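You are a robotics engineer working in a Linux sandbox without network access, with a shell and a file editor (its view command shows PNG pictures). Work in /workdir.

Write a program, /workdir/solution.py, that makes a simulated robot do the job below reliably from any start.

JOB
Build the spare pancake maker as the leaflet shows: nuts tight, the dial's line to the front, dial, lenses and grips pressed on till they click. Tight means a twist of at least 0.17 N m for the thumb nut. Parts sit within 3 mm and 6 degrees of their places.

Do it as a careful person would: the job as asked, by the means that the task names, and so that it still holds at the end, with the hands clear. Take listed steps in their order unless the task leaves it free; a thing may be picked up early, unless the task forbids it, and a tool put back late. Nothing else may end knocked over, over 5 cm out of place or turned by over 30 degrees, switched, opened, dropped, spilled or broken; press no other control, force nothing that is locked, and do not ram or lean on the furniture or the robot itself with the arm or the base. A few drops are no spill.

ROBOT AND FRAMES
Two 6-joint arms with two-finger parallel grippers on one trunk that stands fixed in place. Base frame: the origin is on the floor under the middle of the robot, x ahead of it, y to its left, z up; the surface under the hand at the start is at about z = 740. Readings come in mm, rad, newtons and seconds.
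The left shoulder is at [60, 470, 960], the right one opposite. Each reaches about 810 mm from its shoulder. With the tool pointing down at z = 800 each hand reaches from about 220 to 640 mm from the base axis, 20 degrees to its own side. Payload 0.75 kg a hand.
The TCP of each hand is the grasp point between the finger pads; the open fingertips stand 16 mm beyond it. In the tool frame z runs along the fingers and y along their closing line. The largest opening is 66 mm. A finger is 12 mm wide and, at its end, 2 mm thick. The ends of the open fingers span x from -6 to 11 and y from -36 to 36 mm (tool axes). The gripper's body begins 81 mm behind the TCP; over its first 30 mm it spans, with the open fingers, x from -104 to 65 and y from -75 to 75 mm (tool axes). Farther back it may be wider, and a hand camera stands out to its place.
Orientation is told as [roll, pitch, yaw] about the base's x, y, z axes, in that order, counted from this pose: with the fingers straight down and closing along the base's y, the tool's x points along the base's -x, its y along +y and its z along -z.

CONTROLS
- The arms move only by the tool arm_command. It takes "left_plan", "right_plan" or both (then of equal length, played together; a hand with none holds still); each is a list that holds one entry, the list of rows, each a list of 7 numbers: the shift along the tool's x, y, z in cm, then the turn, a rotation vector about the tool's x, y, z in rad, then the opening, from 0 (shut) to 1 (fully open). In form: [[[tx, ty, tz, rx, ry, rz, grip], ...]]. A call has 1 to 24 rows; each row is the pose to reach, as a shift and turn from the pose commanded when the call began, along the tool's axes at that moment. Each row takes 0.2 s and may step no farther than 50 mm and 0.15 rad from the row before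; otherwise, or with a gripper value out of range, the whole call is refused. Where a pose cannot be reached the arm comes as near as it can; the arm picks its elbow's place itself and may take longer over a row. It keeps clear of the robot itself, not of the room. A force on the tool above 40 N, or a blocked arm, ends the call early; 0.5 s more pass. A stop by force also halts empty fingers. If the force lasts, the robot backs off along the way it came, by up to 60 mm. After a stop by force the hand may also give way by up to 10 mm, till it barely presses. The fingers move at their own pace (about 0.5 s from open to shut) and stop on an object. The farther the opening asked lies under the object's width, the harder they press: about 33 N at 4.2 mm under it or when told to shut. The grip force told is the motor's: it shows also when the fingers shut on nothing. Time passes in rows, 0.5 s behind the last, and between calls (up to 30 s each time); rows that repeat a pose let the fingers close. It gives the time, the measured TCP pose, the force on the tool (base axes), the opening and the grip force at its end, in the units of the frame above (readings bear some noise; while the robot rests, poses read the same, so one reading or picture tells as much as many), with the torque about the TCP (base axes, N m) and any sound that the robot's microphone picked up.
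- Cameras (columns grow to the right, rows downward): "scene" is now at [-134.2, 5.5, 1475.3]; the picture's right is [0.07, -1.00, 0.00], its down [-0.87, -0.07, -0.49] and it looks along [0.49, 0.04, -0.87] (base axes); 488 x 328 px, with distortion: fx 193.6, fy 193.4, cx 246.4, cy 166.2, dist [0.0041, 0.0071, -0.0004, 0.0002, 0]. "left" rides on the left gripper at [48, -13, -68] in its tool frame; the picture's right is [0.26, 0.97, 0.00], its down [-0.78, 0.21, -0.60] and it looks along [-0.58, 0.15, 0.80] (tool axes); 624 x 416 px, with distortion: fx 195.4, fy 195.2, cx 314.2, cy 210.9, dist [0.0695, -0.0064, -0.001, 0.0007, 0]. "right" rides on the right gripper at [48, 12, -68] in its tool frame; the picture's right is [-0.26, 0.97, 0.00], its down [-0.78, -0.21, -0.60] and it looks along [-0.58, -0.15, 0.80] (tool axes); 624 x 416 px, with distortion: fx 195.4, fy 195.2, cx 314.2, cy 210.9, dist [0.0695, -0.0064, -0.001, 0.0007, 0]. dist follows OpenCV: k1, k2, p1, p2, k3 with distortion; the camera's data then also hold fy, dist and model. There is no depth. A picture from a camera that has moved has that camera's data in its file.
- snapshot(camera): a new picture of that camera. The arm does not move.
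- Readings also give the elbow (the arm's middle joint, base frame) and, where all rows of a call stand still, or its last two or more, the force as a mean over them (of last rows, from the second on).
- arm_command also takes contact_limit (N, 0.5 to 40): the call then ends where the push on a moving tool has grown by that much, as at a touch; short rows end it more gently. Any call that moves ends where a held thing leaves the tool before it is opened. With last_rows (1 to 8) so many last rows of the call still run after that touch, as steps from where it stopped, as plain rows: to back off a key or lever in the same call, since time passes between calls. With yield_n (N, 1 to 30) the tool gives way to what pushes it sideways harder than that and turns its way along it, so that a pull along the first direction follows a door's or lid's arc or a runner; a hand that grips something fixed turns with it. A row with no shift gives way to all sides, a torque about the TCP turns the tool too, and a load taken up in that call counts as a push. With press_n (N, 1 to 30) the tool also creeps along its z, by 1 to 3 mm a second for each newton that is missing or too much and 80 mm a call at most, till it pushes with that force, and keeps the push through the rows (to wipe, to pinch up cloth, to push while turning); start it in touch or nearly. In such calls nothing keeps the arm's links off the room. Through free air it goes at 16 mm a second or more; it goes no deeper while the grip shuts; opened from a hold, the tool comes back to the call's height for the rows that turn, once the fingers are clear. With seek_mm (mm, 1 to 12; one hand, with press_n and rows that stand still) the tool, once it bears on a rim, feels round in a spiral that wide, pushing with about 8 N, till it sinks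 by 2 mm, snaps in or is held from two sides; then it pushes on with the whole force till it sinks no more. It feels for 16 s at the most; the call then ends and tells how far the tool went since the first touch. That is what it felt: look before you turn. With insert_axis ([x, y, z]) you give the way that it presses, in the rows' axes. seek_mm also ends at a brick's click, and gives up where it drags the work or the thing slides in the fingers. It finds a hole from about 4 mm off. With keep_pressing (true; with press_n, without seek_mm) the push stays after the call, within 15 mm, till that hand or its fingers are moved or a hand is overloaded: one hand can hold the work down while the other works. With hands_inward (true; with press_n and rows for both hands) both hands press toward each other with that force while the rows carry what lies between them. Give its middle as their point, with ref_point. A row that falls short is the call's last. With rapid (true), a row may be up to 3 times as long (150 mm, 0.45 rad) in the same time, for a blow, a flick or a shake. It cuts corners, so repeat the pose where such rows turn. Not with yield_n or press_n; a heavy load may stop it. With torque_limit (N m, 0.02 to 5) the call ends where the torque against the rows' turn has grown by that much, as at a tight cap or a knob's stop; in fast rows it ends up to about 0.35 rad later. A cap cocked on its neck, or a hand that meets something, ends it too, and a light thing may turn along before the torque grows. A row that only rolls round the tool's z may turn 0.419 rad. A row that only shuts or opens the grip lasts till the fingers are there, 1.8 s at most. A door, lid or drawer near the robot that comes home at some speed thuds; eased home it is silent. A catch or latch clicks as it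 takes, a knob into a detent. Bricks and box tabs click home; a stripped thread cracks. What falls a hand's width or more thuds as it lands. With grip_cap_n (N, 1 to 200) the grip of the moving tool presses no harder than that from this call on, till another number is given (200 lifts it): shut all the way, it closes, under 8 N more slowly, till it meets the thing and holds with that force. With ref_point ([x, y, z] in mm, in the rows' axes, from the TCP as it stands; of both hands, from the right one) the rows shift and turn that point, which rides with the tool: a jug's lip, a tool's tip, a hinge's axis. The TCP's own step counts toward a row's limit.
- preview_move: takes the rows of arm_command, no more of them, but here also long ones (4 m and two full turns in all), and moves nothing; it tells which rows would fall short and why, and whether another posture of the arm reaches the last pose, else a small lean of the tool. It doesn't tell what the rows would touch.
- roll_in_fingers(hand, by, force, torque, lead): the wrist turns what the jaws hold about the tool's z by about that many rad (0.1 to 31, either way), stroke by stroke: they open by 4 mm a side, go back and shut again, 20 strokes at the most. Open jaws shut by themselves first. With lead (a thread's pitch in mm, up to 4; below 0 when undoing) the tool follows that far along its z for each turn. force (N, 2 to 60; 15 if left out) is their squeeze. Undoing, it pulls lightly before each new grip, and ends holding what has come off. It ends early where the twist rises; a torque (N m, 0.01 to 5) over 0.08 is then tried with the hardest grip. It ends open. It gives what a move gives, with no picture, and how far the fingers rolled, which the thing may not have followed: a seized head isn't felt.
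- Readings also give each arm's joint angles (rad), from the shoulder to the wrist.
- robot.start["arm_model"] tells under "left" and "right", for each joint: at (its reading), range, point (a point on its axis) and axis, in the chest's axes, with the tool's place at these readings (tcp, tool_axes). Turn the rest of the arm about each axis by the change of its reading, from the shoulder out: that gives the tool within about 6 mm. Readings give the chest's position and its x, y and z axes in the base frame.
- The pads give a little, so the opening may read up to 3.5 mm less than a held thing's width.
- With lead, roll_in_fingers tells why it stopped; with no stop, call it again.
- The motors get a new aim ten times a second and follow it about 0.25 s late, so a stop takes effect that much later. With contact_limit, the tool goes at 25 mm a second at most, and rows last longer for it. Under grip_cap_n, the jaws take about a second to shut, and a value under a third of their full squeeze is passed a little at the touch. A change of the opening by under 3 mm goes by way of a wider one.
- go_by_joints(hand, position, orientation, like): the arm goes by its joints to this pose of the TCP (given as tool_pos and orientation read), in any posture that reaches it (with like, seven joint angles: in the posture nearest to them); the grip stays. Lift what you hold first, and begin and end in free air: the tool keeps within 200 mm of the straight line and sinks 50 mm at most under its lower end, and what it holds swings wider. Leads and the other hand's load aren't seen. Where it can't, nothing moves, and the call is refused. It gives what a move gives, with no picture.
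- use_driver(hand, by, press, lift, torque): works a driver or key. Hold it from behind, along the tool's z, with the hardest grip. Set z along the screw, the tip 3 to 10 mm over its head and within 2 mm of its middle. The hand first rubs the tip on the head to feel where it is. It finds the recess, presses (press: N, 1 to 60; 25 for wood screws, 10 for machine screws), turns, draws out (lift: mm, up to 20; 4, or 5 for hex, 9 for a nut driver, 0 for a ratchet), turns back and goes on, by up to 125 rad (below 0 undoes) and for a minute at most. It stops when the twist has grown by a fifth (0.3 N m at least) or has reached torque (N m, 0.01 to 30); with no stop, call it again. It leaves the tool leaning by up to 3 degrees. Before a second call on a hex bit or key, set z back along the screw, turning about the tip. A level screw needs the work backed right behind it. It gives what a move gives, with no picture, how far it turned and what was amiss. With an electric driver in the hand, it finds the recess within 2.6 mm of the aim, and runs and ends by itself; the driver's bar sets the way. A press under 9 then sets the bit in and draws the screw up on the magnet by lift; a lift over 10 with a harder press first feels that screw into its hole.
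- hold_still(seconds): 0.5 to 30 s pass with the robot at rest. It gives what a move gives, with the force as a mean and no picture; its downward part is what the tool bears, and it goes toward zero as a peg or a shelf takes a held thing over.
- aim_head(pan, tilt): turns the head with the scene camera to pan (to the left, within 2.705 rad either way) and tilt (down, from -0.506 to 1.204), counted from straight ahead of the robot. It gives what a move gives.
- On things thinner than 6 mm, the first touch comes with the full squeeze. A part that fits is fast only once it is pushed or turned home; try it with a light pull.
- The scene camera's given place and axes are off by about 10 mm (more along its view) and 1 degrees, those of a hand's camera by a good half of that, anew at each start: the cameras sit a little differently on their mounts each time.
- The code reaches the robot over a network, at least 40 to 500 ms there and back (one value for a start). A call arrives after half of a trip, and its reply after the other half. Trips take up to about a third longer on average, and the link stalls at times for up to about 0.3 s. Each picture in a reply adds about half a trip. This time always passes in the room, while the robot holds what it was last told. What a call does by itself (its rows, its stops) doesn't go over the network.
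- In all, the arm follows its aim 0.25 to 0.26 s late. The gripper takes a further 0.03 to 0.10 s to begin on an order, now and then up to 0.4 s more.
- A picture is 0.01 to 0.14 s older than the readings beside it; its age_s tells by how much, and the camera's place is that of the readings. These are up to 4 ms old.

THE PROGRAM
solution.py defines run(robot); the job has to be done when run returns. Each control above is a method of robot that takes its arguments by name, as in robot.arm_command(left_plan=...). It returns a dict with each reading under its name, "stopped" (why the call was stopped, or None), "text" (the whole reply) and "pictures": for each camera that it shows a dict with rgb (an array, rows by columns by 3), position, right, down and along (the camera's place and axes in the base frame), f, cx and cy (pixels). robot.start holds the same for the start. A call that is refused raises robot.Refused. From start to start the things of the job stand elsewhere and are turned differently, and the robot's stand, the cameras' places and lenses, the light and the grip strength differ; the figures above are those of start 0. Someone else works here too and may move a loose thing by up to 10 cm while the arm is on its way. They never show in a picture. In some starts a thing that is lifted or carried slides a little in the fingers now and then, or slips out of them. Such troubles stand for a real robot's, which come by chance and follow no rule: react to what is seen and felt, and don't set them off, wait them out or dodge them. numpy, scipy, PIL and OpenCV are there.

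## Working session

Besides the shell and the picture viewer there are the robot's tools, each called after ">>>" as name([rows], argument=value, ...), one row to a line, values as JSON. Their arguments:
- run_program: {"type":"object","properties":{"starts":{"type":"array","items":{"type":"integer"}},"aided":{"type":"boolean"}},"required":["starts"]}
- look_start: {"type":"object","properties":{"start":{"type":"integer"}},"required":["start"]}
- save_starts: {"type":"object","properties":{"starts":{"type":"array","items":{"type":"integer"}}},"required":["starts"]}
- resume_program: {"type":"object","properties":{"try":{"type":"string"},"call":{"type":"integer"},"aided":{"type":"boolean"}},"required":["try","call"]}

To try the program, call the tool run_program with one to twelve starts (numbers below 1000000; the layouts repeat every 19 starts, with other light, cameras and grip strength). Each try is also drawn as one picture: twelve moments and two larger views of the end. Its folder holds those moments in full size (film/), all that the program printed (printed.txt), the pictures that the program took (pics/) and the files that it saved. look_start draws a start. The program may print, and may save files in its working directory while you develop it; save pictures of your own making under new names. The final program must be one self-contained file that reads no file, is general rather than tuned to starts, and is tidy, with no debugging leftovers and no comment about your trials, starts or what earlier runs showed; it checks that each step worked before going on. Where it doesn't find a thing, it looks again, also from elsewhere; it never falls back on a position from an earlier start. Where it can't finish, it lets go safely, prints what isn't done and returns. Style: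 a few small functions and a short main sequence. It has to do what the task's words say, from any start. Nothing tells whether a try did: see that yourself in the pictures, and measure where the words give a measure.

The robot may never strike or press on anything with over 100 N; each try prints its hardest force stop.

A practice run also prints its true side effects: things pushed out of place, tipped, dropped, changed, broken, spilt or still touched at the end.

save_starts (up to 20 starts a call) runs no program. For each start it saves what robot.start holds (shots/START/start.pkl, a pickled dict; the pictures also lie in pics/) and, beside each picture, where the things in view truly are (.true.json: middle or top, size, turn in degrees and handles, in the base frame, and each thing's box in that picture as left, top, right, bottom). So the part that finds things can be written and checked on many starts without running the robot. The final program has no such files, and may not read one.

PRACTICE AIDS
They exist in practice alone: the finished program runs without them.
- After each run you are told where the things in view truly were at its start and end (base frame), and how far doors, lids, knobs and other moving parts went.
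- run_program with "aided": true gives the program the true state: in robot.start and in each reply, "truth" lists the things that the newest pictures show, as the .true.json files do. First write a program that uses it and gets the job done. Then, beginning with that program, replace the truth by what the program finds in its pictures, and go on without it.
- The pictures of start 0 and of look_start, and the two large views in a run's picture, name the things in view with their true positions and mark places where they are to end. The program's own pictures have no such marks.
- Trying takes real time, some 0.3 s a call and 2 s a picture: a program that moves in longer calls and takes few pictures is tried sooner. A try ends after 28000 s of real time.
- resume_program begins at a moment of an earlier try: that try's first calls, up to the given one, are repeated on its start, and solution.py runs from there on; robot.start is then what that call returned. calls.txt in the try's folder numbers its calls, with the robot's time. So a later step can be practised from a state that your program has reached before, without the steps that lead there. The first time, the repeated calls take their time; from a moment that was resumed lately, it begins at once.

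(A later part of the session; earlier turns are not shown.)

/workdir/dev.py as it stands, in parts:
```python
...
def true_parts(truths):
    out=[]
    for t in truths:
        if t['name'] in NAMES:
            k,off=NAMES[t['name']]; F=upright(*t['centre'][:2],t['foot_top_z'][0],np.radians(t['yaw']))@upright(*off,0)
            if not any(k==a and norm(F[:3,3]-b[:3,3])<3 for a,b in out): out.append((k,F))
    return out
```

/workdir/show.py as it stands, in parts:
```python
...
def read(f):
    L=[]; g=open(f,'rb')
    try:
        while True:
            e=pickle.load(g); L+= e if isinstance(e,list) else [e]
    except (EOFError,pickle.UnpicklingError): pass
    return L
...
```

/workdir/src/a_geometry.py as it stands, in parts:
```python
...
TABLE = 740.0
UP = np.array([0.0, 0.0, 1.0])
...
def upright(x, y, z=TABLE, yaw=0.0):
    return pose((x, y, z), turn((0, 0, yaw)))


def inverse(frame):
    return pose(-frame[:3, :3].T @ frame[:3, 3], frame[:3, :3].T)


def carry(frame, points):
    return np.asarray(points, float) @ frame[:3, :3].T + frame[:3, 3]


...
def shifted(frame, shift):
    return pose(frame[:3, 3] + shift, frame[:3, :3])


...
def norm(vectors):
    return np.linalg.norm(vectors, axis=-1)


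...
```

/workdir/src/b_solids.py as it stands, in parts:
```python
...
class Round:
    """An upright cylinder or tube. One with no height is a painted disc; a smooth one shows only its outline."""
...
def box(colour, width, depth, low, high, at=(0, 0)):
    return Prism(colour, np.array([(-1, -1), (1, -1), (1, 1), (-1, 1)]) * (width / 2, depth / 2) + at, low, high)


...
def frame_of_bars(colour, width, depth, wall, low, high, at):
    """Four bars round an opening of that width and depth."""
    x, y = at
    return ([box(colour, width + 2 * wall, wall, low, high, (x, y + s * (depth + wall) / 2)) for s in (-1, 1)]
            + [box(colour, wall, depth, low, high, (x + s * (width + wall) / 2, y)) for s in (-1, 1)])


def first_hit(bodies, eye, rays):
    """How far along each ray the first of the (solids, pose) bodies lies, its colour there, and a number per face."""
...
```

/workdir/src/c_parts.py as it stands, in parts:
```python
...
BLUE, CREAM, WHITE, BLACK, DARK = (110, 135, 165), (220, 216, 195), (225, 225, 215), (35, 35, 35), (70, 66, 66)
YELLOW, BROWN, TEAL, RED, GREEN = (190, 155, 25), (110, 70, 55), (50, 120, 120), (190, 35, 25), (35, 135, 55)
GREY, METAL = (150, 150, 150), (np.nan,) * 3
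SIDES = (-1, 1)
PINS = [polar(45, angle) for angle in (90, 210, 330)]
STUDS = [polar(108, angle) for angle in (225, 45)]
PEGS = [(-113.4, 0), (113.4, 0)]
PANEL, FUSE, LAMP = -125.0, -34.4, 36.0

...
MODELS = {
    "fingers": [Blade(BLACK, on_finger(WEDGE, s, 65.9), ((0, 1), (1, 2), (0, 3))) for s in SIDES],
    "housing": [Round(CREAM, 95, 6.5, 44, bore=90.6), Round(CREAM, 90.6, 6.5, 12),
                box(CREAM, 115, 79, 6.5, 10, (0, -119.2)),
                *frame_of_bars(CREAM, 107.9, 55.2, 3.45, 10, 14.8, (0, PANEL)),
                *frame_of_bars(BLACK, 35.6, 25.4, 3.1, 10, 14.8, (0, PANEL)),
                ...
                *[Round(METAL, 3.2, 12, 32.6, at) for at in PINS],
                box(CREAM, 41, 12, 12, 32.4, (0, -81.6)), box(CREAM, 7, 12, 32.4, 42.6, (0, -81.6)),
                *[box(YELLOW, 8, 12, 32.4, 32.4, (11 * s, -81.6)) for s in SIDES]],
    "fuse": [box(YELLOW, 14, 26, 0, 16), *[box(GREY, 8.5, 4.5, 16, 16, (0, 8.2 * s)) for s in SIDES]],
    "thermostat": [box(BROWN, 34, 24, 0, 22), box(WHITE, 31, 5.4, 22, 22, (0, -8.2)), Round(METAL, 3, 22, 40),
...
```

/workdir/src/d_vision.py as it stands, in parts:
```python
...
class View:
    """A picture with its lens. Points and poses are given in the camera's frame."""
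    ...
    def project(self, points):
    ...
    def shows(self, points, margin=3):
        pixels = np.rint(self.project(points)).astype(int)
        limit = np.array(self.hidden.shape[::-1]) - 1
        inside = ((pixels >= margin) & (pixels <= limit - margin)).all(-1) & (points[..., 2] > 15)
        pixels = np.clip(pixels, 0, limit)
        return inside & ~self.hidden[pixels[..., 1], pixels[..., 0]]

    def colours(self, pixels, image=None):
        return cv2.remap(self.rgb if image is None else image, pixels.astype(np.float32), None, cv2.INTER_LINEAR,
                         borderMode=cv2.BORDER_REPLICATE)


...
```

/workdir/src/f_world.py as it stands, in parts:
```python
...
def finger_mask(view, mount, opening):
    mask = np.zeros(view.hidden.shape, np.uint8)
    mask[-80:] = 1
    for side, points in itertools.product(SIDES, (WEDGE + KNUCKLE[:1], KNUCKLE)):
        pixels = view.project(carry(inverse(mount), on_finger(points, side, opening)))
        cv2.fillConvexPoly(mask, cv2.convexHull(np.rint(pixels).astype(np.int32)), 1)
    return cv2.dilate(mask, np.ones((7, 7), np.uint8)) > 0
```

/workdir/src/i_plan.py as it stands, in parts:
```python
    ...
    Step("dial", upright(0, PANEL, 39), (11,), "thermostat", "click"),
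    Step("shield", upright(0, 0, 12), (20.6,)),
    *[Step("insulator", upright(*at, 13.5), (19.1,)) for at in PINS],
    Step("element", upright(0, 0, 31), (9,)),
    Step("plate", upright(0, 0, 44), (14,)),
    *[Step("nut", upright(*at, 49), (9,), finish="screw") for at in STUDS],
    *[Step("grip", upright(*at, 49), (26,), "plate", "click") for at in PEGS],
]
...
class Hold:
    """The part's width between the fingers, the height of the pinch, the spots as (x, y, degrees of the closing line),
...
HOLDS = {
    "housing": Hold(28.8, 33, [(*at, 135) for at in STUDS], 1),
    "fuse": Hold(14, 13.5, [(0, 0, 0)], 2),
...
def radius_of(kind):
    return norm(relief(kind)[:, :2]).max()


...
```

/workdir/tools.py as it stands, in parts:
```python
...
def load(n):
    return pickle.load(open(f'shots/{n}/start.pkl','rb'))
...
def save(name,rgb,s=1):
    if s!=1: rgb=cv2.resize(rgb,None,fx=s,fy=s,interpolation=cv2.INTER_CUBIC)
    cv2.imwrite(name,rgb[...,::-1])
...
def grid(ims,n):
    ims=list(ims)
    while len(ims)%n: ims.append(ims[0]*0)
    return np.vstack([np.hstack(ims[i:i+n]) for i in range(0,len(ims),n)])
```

View /workdir/v/a.png

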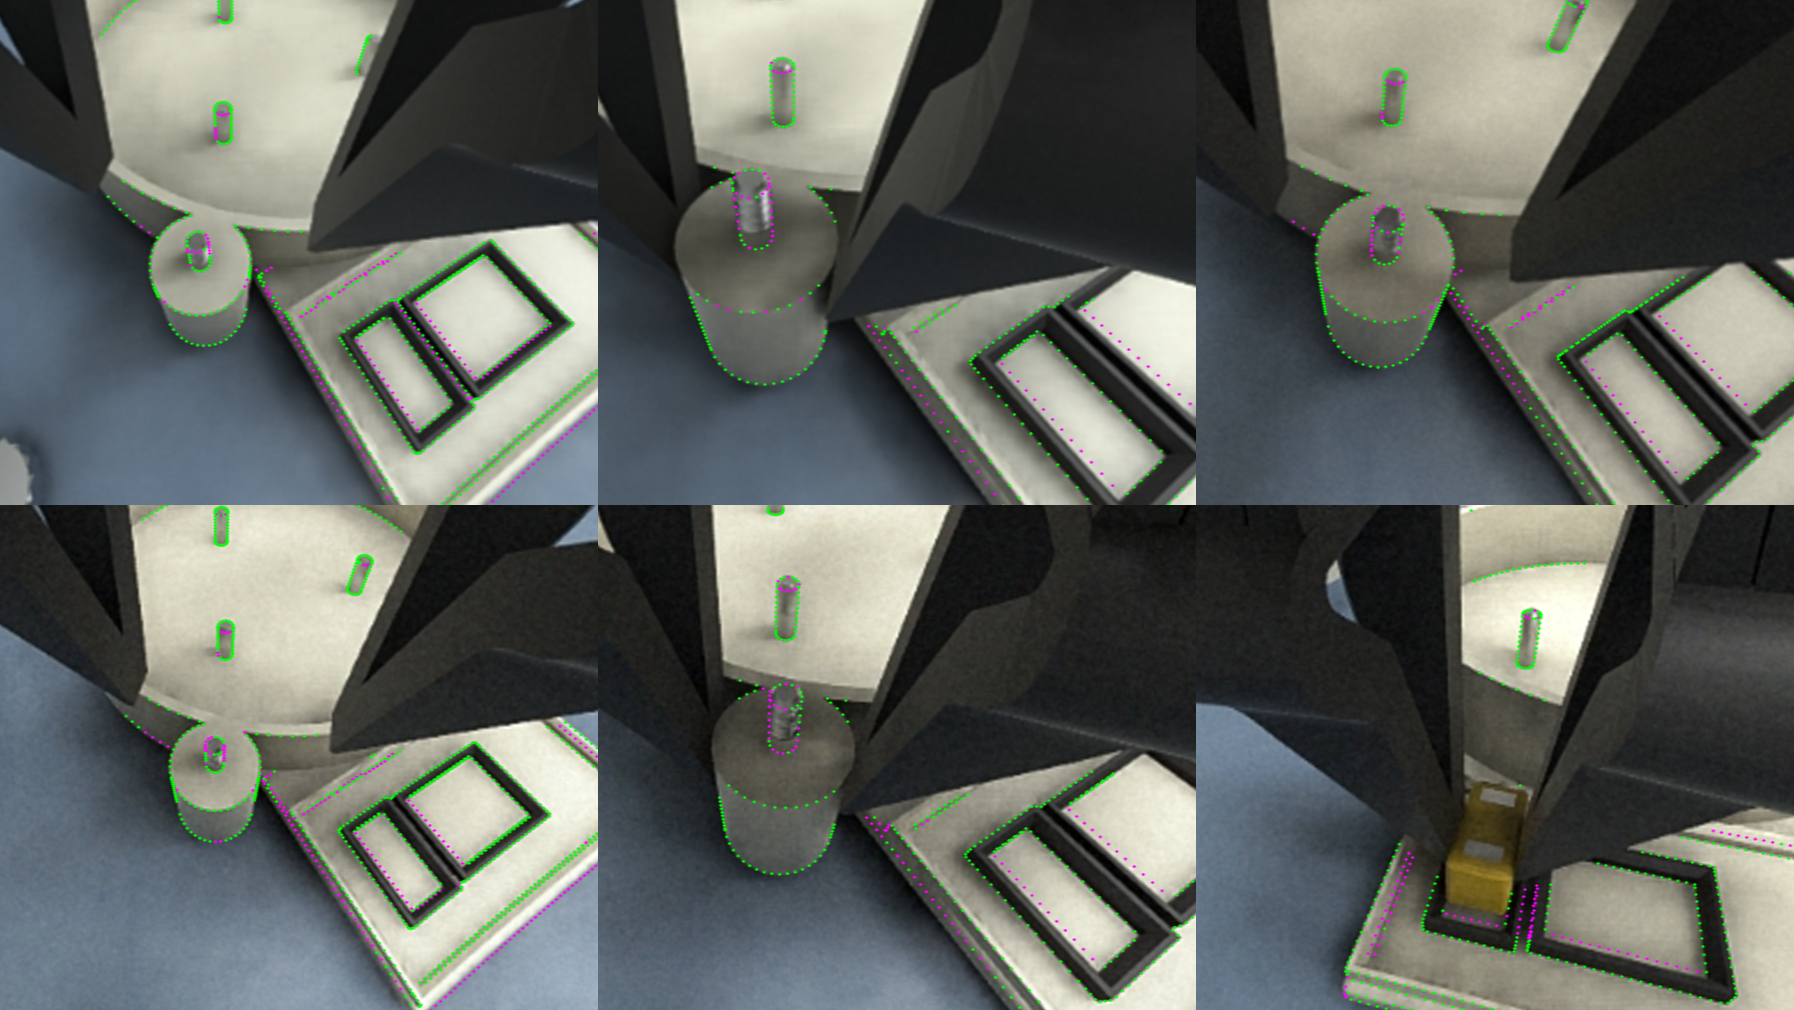

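```bash
cd /workdir && export OMP_NUM_THREADS=1 && python - <<'E'
def sub(f,a,b,n=1):
    s=open(f).read(); assert a in s,(f,a); open(f,'w').write(s.replace(a,b,n))
f='src/c_parts.py'
s=open(f).read()
a=s.index('    "housing": ['); b=s.index('                box(CREAM, 41')
s=s[:a]+'''    "housing": [Round(CREAM, 95, 7.5, 44, bore=90.5), Round(CREAM, 90.5, 7.5, 12),
                box(CREAM, 113.3, 79, 7.5, 11.6, (0, -119.4)),
                *frame_of_bars(CREAM, 106.8, 54.7, 3.25, 11.6, 16.4, (0, PANEL)),
                *frame_of_bars(BLACK, 35.2, 25.2, 3, 11.6, 16.4, (0, PANEL)),
                *frame_of_bars(BLACK, 15.2, 27.2, 3, 11.6, 16.4, (FUSE, PANEL)),
                *[Round(CREAM, 14.5, 5.5, 44, at) for at in STUDS], *[Round(METAL, 2.9, 44, 58.4, at) for at in STUDS],
                *[Round(METAL, 3.35, 12, 32.5, at) for at in PINS],
'''+s[b:]
s=s.replace('-125.0, -34.4, 36.0','-125.7, -34.0, 36.0')
s=s.replace('[box(YELLOW, 14, 26, 0, 16), *[box(GREY, 8.5, 4.5, 16, 16, (0, 8.2 * s))','[box(YELLOW, 13.4, 25.3, 0.3, 15.8), *[box(GREY, 8, 4.2, 15.8, 15.9, (0, 8.1 * s))')
open(f,'w').write(s)
E
grep -n "off\|final\|=====" runs/011_start0/trace.txt | cut -c1-170 | head -50; python - <<'E'
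import pickle
L=pickle.load(open('/workdir/runs/009_start0/log.pkl','rb')); print(len(L),[(e.get('tag'),e.get('h')) for e in L]); print(L[10].keys())
C=pickle.load(open('/workdir/cams.pkl','rb')); print(type(C),len(C)); k=list(C)[0] if isinstance(C,dict) else 0; print(k,str(C[k])[:600])
E
```

```text
23:[15 p4 20s] offsets [-0.5 -0.2 -0.6  2.5  1.  -0.3] [-0.8 -1.2 -3.6]
24:[15 p4 20s] ===== fuse 4.785510552760192 0.2440950870513916
39:[34 p9 43s] off [ 5.8 -0.5 47.2  0.9 -1.2  0.3] [(array([ -28.3, -123.5,   57. ]), 0, [1])]
44:[37 p10 46s] off [ 0.9  0.4 14.2  0.3 -0.   0. ] [(array([ -33.2, -122.6,   24. ]), 0, [1])]
52:[43 p11 54s] off [ 1.4  2.1  7.6 -0.1 -0.1  0.3] [(array([ -33.2, -122.6,   16. ]), 0, [1])]
60:[48 p12 60s] off [ 1.9  0.2  5.9  0.2 -0.5  0.1] [(array([ -32.6, -124.7,   14. ]), 0, [1])]
68:[54 p13 67s] off [ 0.9  0.4  5.9  0.4 -0.  -0.2] [(array([ -33.6, -124.6,   14. ]), -1, [1])]
74:[57 p14 70s] off [ 0.8 -0.5  5.2  0.2  0.2  0. ] [(array([ -33.8, -125.6,   13. ]), 0, [1])]
82:[63 p15 77s] off [0.3 0.2 6.1 0.6 0.3 0.1] [(array([ -33.6, -124.6,   15. ]), 0, [1])]
91:[69 p16 84s] off [ 0.5 -0.6  2.4  0.4 -0.1 -0.1] [(array([ -33.8, -125.6,   11. ]), -1, [1])]
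96:[73 p17 88s] off [-0.6 -1.7  1.6  0.1 -0.5  0. ] [(array([ -34.9, -126.4,   10. ]), 0, [1])]
99:[77 p18 91s] final [ -34.5 -126.3   10.9] [(array([ -35.9, -126.2,   10. ]), 0, [0])]
100:[77 p18 91s] ===== thermostat inf 0.007063150405883789
101:[77 p18 91s] ===== cover 5.651371333983548 0.010375261306762695
116:[97 p23 119s] off [-0.1  5.6 54.1  0.3 -0.5  0.4] [(array([  -1.5, -121.1,   62. ]), 0, [1])]
120:[99 p24 121s] off [-0.5 -0.7 22.5 -0.   0.2 -0.1] [(array([  -1.6, -127.2,   31. ]), 0, [0])]
128:[105 p25 129s] off [-0.2  0.2 18.2  0.   0.1  0.2] [(array([  -2.4, -126. ,   27. ]), 0, [0])]
138:[112 p26 137s] off [ 0.3 -0.1  5.6  0.1  0.1 -0.3] [(array([  -1.4, -126.2,   14. ]), 0, [0])]
143:[116 p27 142s] off [-1.5 -0.2  3.9  2.5  1.8 -2.3] [(array([   0.3, -126.2,   10. ]), -1, [3])]
146:[120 p28 145s] final [  -0.  -126.4   11.9] [(array([   0.3, -126.2,   10. ]), 0, [0])]
147:[120 p28 145s] ===== green lens 6.1419874078439 0.04655027389526367
164:[141 p33 174s] off [-2.1  3.4 42.3  0.1  1.   0.2] [(array([  39.4, -128.4,   80. ]), -149, [1])]
169:[143 p34 176s] off [ 1.8 -0.  18.7  0.1 -0.3 -0. ] [(array([  34.5, -127.6,   57. ]), -149, [1])]
178:[149 p35 183s] off [ 1.2 -1.   9.8 -0.1 -0.2  0.3] [(array([  34.6, -126.6,   48. ]), -149, [1])]
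190:[156 p36 192s] off [ 0.9 -0.5  0.3  0.2 -0.4  0. ] [(array([  35.6, -126.7,   39. ]), -149, [0])]
198:[162 p37 199s] off [ 5.5 -0.7 -0.7 -0.2 -1.5 -0. ] [(array([  35.1, -126.8,   38. ]), -149, [0])]
201:[166 p38 202s] final [35.5 -0.1 22.7] [(array([  35.1, -126.8,   38. ]), -149, [0])]
202:[166 p38 202s] ===== red lens 3.6001092948774156 0.05392622947692871
214:[181 p43 219s] off [ 1.7 -1.  44.3 -0.3  0.1 -0.5] [(array([ -30.1, -123.7,   83. ]), 151, [1])]
221:[185 p44 224s] off [ 0.6  1.1 19.5  0.4  0.3  0.1] [(array([ -30.3, -125.7,   58. ]), 151, [1])]
230:[191 p45 231s] off [-0.5 -0.2 10.2  0.1  0.5 -0.1] [(array([ -29.2, -124.8,   49. ]), 151, [0])]
240:[197 p46 239s] off [-0.7 -0.8  7.7 -0.1  0.6 -0. ] [(array([ -28.2, -125. ,   47. ]), 151, [0])]
248:[203 p47 245s] off [-0.3 -1.2  4.9 -0.3 -1.2 -0.8] [(array([ -28.2, -125. ,   43. ]), 154, [10])]
251:[207 p48 249s] final [-36.   0.  26.] [(array([ -16.3, -126.6,   36. ]), 97, [90])]
252:[207 p48 249s] ===== dial 2.2534456185914067 0.03301286697387695
265:[223 p53 266s] off [-1.7 -0.3 45.4  0.2 -0.1  0.4] [(array([-228. , -131.2,   71. ]), -62, [1])]
270:[225 p54 268s] off [ 0.6 -0.6 20.  -0.2 -0.1 -0.2] [(array([-227.3, -133.3,   45. ]), -63, [1])]
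279:[231 p55 276s] off [-0.8  0.2 14.9  0.2  0.3 -0.1] [(array([-227.2, -132.4,   41. ]), -62, [1])]
288:[236 p56 282s] off [-0.4  1.2 12.1  0.4 -0.  -0.1] [(array([-226.2, -132.5,   38. ]), -62, [1])]
297:[242 p57 290s] off [ 0.3 -0.4 15.1 -0.1 -0.2 -0.1] [(array([-227.3, -133.3,   41. ]), -62, [1])]
310:[250 p58 300s] off [-1.3  2.8  3.4  0.6  0.   0.1] [(array([-224.9, -130.7,   29. ]), -62, [1])]
318:[256 p59 306s] off [-2.1  1.8  3.   0.1  0.7 -0.6] [(array([-226.9, -130.4,   29. ]), -63, [0])]
321:[260 p60 310s] final [-0.2  0.7 28.1] [(array([-225.9, -130.5,   29. ]), -63, [0])]
39 [('scene', 'scene'), ('finger', 'left'), ('finger', 'left'), ('finger', 'left'), ('finger', 'left'), ('view', 'left'), ('view', 'left'), ('view', 'left'), ('view', 'left'), ('view', 'left'), ('view', 'left'), ('view', 'left'), ('view', 'left'), ('view', 'left'), ('view', 'left'), ('view', 'left'), ('view', 'left'), ('view', 'left'), ('view', 'left'), ('view', 'left'), ('finger', 'right'), ('finger', 'right'), ('finger', 'right'), ('finger', 'right'), ('view', 'right'), ('view', 'right'), ('view', 'right'), ('view', 'right'), ('view', 'right'), ('view', 'right'), ('view', 'right'), ('view', 'right'), ('view', 'right'), ('view', 'right'), ('view', 'right'), ('view', 'right'), ('view', 'right'), ('view', 'right'), ('view', 'right')]
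dict_keys(['tag', 'h', 'read', 'pic', 'truth', 'aim'])
<class 'list'> 24
0 {'n': 0, 'h': 'left', 'rec': [{'q': array([-9.67832349e-01,  4.11076916e-01,  1.32876779e+00, -1.16543821e-03,
        1.40107293e+00, -9.59728150e-01]), 'T': array([[-9.99164275e-01,  2.06373009e-02,  3.52824840e-02,
         3.28229761e+02],
       [ 2.14350233e-02,  9.99519659e-01,  2.23828218e-02,
         8.25087293e+01],
       [-3.48036154e-02,  2.31203968e-02, -9.99126696e-01,
         9.61479637e+02],
       [ 0.00000000e+00,  0.00000000e+00,  0.00000000e+00,
         1.00000000e+00]]), 'S': array([[ 1.60085867e-01, -1.89713984e-02,  2.02492077e-02,
        -2.27237213e-05, -3.8507719
```

```bash
cd /workdir && export OMP_NUM_THREADS=1 && python - <<'E'
f='src/c_parts.py'
s=open(f).read()
a=s.index('    "housing": ['); b=s.index('    "fuse": [')
s=s[:a]+'''    "housing": [Round(CREAM, 95, 5.9, 42.4, bore=90.5), Round(CREAM, 90.5, 5.9, 10.4),
                box(CREAM, 113.3, 79, 5.9, 10, (0, -119.4)),
                *frame_of_bars(CREAM, 106.8, 54.7, 3.25, 10, 14.8, (0, PANEL)),
                *frame_of_bars(BLACK, 35.2, 25.2, 3, 10, 14.8, (0, PANEL)),
                *frame_of_bars(BLACK, 15.2, 27.2, 3, 10, 14.8, (FUSE, PANEL)),
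                *[Round(CREAM, 14.5, 4, 42.4, at) for at in STUDS], *[Round(METAL, 2.9, 42.4, 57, at) for at in STUDS],
                *[Round(METAL, 3.35, 10.4, 30.9, at) for at in PINS],
                box(CREAM, 41, 12, 10.4, 30.8, (0, -81.6)), box(CREAM, 7, 12, 30.8, 41, (0, -81.6)),
                *[box(YELLOW, 8, 12, 30.8, 30.8, (11 * s, -81.6)) for s in SIDES]],
'''+s[b:]
open(f,'w').write(s)
f='src/i_plan.py'
s=open(f).read()
for a,b in (('upright(0, 0, 12), (20.6,)','upright(0, 0, 10.4), (20.5,)'),('13.5), (19.1,)','12), (19,)'),('upright(0, 0, 31), (9,)','upright(0, 0, 29.5), (9,)'),('upright(0, 0, 44), (14,)','upright(0, 0, 42.4), (15,)'),('upright(*at, 49), (9,)','upright(*at, 47.4), (10,)'),('upright(*at, 49), (26,)','upright(*at, 47.4), (26,)'),('Hold(28.8, 33,','Hold(28.8, 31,')):
    assert a in s,a; s=s.replace(a,b)
open(f,'w').write(s)
E
cat > t21.py <<'E'
from dev import *
C=pickle.load(open('cams.pkl','rb')); print(C[0].keys(),C[0]['rec'][0].keys(),len(C[0]['rec']))
E
python t21.py; grep -ln cams.pkl t*.py; sed -n 1,40p $(grep -ln "cams.pkl','wb" t*.py | head -1) | cut -c1-260
```

```text
dict_keys(['n', 'h', 'rec', 'off', 'mount']) dict_keys(['q', 'T', 'S', 'n', 'lag', 'F']) 15
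t10.py
t11.py
t12.py
t21.py
from dev import *
import time
MOUNT={'left':pose((47.5,-12.7,-68),turn((-0.5437,-0.4185,1.2655))),'right':pose((47.5,12.7,-68),turn((-0.4478,-0.582,1.760)))}
OUT=[]; ims=[]
for n in range(12):
    L=pickle.load(open(f'runs/009_start{n}/log.pkl','rb')); t0=time.time()
    for h in('left','right'):
        E=[e for e in L if e['h']==h and e['tag']=='view']
        B=Belief(); off=B.add(np.zeros(6),[.04]*6); mount=B.add(MOUNT[h],[4,4,7,.007,.007,.007]); loc=B.add(np.eye(4),[0]*6)
        pic=dict(E[0]['pic']); pic['rgb']=np.mean([e['pic']['rgb'] for e in E[:5]],0); v=View(pic)
        p=B.predict(lambda:inverse(mount.value),[mount]); f=fit(v,MODELS['fingers'],p[0],p[2],tries=6); B.learn(p,f); fq=f.quality
        mask=finger_mask(v,mount.value,65.9)
        if n in(0,4) :
            for e in [e for e in L if e['h']==h and e['tag']=='finger'][::(1 if h=='left' else 3)]:
                m=finger_mask(v,mount.value,e['read'][h+'_opening']); im=e['pic']['rgb'].copy(); im[m,0]=np.minimum(im[m,0].astype(int)+90,255); ims.append(im[::2,::2])
        parts=[(k,B.add(F,[.4,.4,.2,.002,.002,.006])) for k,F in true_parts(sum([e['truth'] for e in E[:8]],[]))]
        parts.sort(key=lambda p:['housing','plate','cover','shield','element','insulator','thermostat','dial','grip','fuse','nut','red lens','green lens'].index(p[0]))
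        rec=[]
        for e in E:
            v=View(e['pic'],mask); q=joint_angles(h,v.told@inverse(MOUNT[h]))
            loc.value=np.eye(4); B.blur(loc,[3,3,3,.012,.012,.012],0)
            cam=lambda:tool_pose(h,q+off.value)@loc.value@mount.value
            info=np.zeros((6,6)); Q=[]
            for k,P in parts:
                F=inverse(cam())@P.value
                if k in('nut','red lens','green lens','grip','element') or not (v.shows(F[:3,3],10) or k=='housing'): continue
                p=B.predict(lambda:inverse(cam())@P.value,[off,mount,loc,P]); f=fit(v,MODELS[k],p[0],p[2],tries=6 if not rec else 2)
                if f.quality>0.5 and f.edges>25: B.learn(p,f); Q.append(k[:3])
            _,_,S=B.predict(cam,[off,mount,loc])
            rec.append(dict(q=q,T=cam()@inverse(mount.value),S=B.predict(lambda:cam()@inverse(mount.value),[off,loc])[2],n=len(Q),lag=joint_angles(h,e['aim'])-q,F=e['read'][h+'_ft_force']))
        OUT.append(dict(n=n,h=h,rec=rec,off=off.value,mount=mount.value))
        print(n,h,round(fq,2),np.degrees(off.value).round(1),step_between(MOUNT[h],mount.value)*[1,1,1,57,57,57],[r['n'] for r in rec],round(time.time()-t0,1),flush=True)
pickle.dump(OUT,open('cams.pkl','wb')); save('v/a.png',grid(ims,4))
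```

```bash
cd /workdir && export OMP_NUM_THREADS=1 && cat > t21.py <<'E'
from dev import *
C=pickle.load(open('cams.pkl','rb'))
def tones(rgb):
    r,g,b=np.moveaxis(np.log(np.asarray(rgb,float)+8),-1,0); return np.stack([(r+g+b)/3,r-b,g-(r+b)/2],-1)
acc={}; tab=[]
ims=[]
for c in C:
    L=pickle.load(open(f"runs/009_start{c['n']}/log.pkl",'rb')); E=[e for e in L if e['h']==c['h'] and e['tag']=='view']
    parts=true_parts(sum([e['truth'] for e in E],[])); parts+=[('rest',shifted(F,-20*UP)) for k,F in parts if k=='element']
    tt=[]
    for e,r in list(zip(E,c['rec']))[:8]:
        v=View(e['pic']); v.hidden=finger_mask(v,c['mount'],65.9); cam=r['T']@c['mount']
        if c['n']==3 and c['h']=='left': ims.append(e['pic']['rgb'][::-1,::-1]); print(r['T'][:3,3],cam[:3,2])
        G=np.array([(x,y,TABLE) for x in range(290,680,8) for y in range(-450,550,8)],float); G=carry(inverse(cam),G); G=G[v.shows(G)]
        if len(G)<200: continue
        t=np.median(tones(v.colours(v.project(G)[None])[0]),0); tt.append(t)
        for k,F in parts:
            F=inverse(cam)@F
            if not v.shows(F[:3,3]) or norm(F[:3,3])>400: continue
            rad=radius_of(k)+10; P=carry(F,np.array([(x,y,10) for x in np.linspace(-rad,rad,40) for y in np.linspace(-rad,rad,40)])); P=P[v.shows(P)]
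            H=[first_hit([(MODELS[k],F)]+([(MODELS['element'],shifted(F,20*F[:3,2]))] if k=='rest' else []),np.zeros(3),P+d*P[:,2:]/195) for d in np.array([(0,0,0),(1,0,0),(-1,0,0),(0,1,0),(0,-1,0)])*1.0]
            ok=np.all([h[2]==H[0][2] for h in H],0)&(H[0][2]>0)&(H[0][2]<1000); T=tones(v.colours(v.project(P)[None])[0])-t
            col=np.nan_to_num(H[0][1],nan=-1).round()
            for cc in np.unique(col[ok],axis=0):
                m=ok&(col==cc).all(1); acc.setdefault((k,tuple(cc.astype(int).tolist())),[]).append(np.median(T[m],0))
    tab.append(np.r_[np.mean(tt,0),np.std(tt,0)])
print(np.array(tab)); T0=np.mean(tab,0)[:3]; print(T0,tones(BLUE))
def back(t): 
    t=t+tones(BLUE); s=t[0]*3; m=(s-t[2])/3; return np.exp([m+t[1]/2,m+t[2],m-t[1]/2])-8
for k in sorted(acc):
    a=np.array(acc[k]); print(k,len(a),np.median(a,0),'sd',a.std(0),'->',back(np.median(a,0)).round())
save('v/a.png',grid(ims,3))
E
python t21.py
```

```text
[321.98  82.43 960.88] [ 0.52  0.14 -0.84]
[446.09 131.68 904.87] [ 0.07 -0.63 -0.77]
[523.33 380.51 893.67] [-0.31 -0.59 -0.74]
[597.93 254.14 900.11] [-0.3  -0.48 -0.83]
[329.29 199.47 879.6 ] [-0.02  0.55 -0.84]
[449.25   7.19 902.19] [ 0.64 -0.26 -0.72]
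[309.85 144.33 876.94] [ 0.51 -0.61 -0.6 ]
[509.18 319.71 839.14] [-0.    0.53 -0.85]
[[ 4.99 -0.22  0.01  0.12  0.02  0.  ]
 [ 5.02 -0.21  0.01  0.08  0.03  0.  ]
 [ 4.84 -0.1  -0.01  0.09  0.06  0.  ]
 [ 4.8  -0.2  -0.01  0.06  0.05  0.01]
 [ 4.97 -0.21  0.01  0.08  0.08  0.  ]
 [ 4.99 -0.18 -0.    0.04  0.02  0.  ]
 [ 4.95 -0.27  0.01  0.07  0.04  0.  ]
 [ 5.11 -0.35  0.01  0.05  0.02  0.  ]
 [ 5.02 -0.14  0.03  0.08  0.04  0.  ]
 [ 5.04 -0.13  0.02  0.09  0.03  0.  ]
 [ 4.78 -0.19  0.01  0.08  0.08  0.  ]
 [ 4.81 -0.14 -0.    0.1   0.08  0.  ]
 [ 4.96 -0.2  -0.    0.07  0.08  0.  ]
 [ 5.   -0.26  0.01  0.03  0.01  0.  ]
 [ 4.97 -0.19  0.01  0.06  0.06  0.  ]
 [ 4.94 -0.24  0.02  0.06  0.02  0.  ]
 [ 5.09 -0.09  0.02  0.06  0.02  0.  ]
 [ 5.07 -0.1   0.02  0.04  0.05  0.  ]
 [ 4.98 -0.14  0.    0.06  0.07  0.  ]
 [ 5.02 -0.18  0.    0.07  0.01  0.  ]
 [ 4.91 -0.23  0.    0.08  0.06  0.  ]
 [ 4.86 -0.26 -0.01  0.04  0.08  0.  ]
 [ 5.   -0.15  0.01  0.11  0.04  0.  ]
 [ 5.1  -0.22 -0.01  0.06  0.01  0.  ]]
[ 4.97 -0.19  0.01] [ 4.96 -0.38  0.  ]
('cover', (23, 88, 36)) 30 [-0.82 -0.25  1.02] sd [0.2  0.05 0.04] -> [ 25. 116.  53.]
('cover', (32, 78, 78)) 37 [-0.83 -0.45  0.25] sd [0.17 0.08 0.05] -> [30. 65. 79.]
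('cover', (35, 35, 35)) 34 [-1.65 -0.47  0.31] sd [0.43 0.2  0.11] -> [ 8. 26. 30.]
('cover', (35, 135, 55)) 34 [-0.35 -0.09  0.79] sd [0.14 0.05 0.16] -> [ 53. 163.  90.]
('cover', (50, 120, 120)) 38 [-0.26 -0.35  0.27] sd [0.11 0.09 0.04] -> [ 62. 124. 137.]
('cover', (124, 23, 16)) 28 [-0.88  1.7  -0.57] sd [0.15 0.12 0.03] -> [131.  33.  29.]
('cover', (190, 35, 25)) 32 [-0.39  1.39 -0.48] sd [0.13 0.19 0.06] -> [179.  62.  60.]
('cover', (225, 225, 215)) 17 [0.44 0.18 0.05] sd [0.21 0.17 0.06] -> [188. 221. 233.]
('dial', (23, 23, 23)) 61 [-1.34  0.12 -0.01] sd [0.19 0.06 0.01] -> [25. 29. 35.]
('dial', (35, 35, 35)) 61 [-0.71  0.22 -0.01] sd [0.16 0.04 0.  ] -> [57. 62. 68.]
('dial', (225, 225, 215)) 27 [0.42 0.23 0.  ] sd [0.14 0.07 0.01] -> [193. 210. 226.]
('element', (70, 66, 66)) 23 [-0.77  0.31  0.01] sd [0.12 0.05 0.  ] -> [56. 59. 61.]
('element', (190, 155, 25)) 17 [-0.44  1.14  0.25] sd [0.25 0.2  0.07] -> [115. 100.  50.]
('fuse', (124, 101, 16)) 44 [-0.55  1.13  0.31] sd [0.24 0.19 0.07] -> [100.  94.  43.]
('fuse', (150, 150, 150)) 38 [0.1  0.58 0.1 ] sd [0.18 0.17 0.05] -> [161. 161. 131.]
('fuse', (190, 155, 25)) 44 [0.11 1.29 0.37] sd [0.1  0.2  0.07] -> [213. 195.  81.]
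('green lens', (23, 88, 36)) 64 [-0.92 -0.16  0.62] sd [0.27 0.1  0.12] -> [27. 78. 53.]
('green lens', (35, 135, 55)) 66 [-0.38 -0.08  0.76] sd [0.17 0.09 0.15] -> [ 52. 154.  88.]
('grip', (32, 78, 78)) 109 [-0.92 -0.39  0.22] sd [0.16 0.1  0.04] -> [28. 58. 70.]
('grip', (50, 120, 120)) 104 [-0.21 -0.32  0.24] sd [0.19 0.1  0.04] -> [ 67. 128. 144.]
('housing', (-1, -1, -1)) 73 [0.01 0.32 0.03] sd [0.1  0.07 0.01] -> [130. 139. 138.]
('housing', (23, 23, 23)) 10 [-0.79  0.31  0.03] sd [0.24 0.07 0.01] -> [54. 58. 59.]
('housing', (35, 35, 35)) 24 [-0.94  0.27  0.02] sd [0.31 0.08 0.01] -> [45. 49. 51.]
('housing', (143, 140, 127)) 73 [-0.04  0.39  0.05] sd [0.14 0.07 0.01] -> [128. 134. 127.]
('housing', (190, 155, 25)) 40 [-0.34  1.13  0.28] sd [0.33 0.29 0.1 ] -> [127. 115.  56.]
('housing', (220, 216, 195)) 73 [0.34 0.32 0.03] sd [0.07 0.07 0.  ] -> [184. 197. 198.]
('insulator', (35, 35, 35)) 171 [-0.56  0.34  0.03] sd [0.24 0.06 0.01] -> [71. 75. 75.]
('insulator', (146, 146, 140)) 177 [-0.27  0.2   0.02] sd [0.17 0.06 0.01] -> [ 92. 103. 111.]
('insulator', (225, 225, 215)) 183 [0.47 0.29 0.02] sd [0.07 0.07 0.01] -> [209. 223. 230.]
('nut', (-1, -1, -1)) 108 [0.29 0.23 0.  ] sd [0.29 0.07 0.01] -> [168. 183. 198.]
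('nut', (35, 35, 35)) 102 [-0.8   0.19  0.  ] sd [0.37 0.1  0.01] -> [50. 57. 63.]
('plate', (-1, -1, -1)) 38 [-0.43  0.1  -0.  ] sd [0.32 0.08 0.01] -> [73. 85. 99.]
('plate', (46, 43, 43)) 32 [-1.38  0.18 -0.02] sd [0.4  0.12 0.01] -> [25. 27. 32.]
('plate', (70, 66, 66)) 43 [-0.62  0.25 -0.01] sd [0.13 0.06 0.  ] -> [64. 68. 75.]
('plate', (110, 135, 165)) 17 [-0.74  0.07 -0.01] sd [0.35 0.06 0.01] -> [50. 59. 72.]
('red lens', (124, 23, 16)) 57 [-0.87  1.07 -0.48] sd [0.24 0.22 0.07] -> [91. 36. 42.]
('red lens', (190, 35, 25)) 57 [-0.48  1.39 -0.5 ] sd [0.15 0.18 0.06] -> [165.  55.  55.]
('rest', (-1, -1, -1)) 23 [0.07 0.2  0.01] sd [0.08 0.05 0.  ] -> [131. 146. 159.]
('shield', (-1, -1, -1)) 47 [0.27 0.21 0.01] sd [0.21 0.07 0.01] -> [163. 180. 195.]
('shield', (35, 35, 35)) 47 [-0.28  0.08 -0.01] sd [0.21 0.08 0.01] -> [ 85.  99. 117.]
('thermostat', (-1, -1, -1)) 59 [-0.32  0.21 -0.01] sd [0.2  0.1  0.01] -> [ 87.  95. 105.]
('thermostat', (72, 46, 36)) 56 [-1.    0.51 -0.05] sd [0.33 0.19 0.02] -> [49. 43. 42.]
('thermostat', (110, 70, 55)) 59 [-0.4   0.67 -0.04] sd [0.18 0.21 0.01] -> [104.  85.  76.]
('thermostat', (190, 155, 25)) 43 [-0.31  0.89  0.16] sd [0.34 0.36 0.09] -> [120. 109.  69.]
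('thermostat', (225, 225, 215)) 51 [0.4  0.29 0.01] sd [0.14 0.09 0.01] -> [194. 207. 214.]
```

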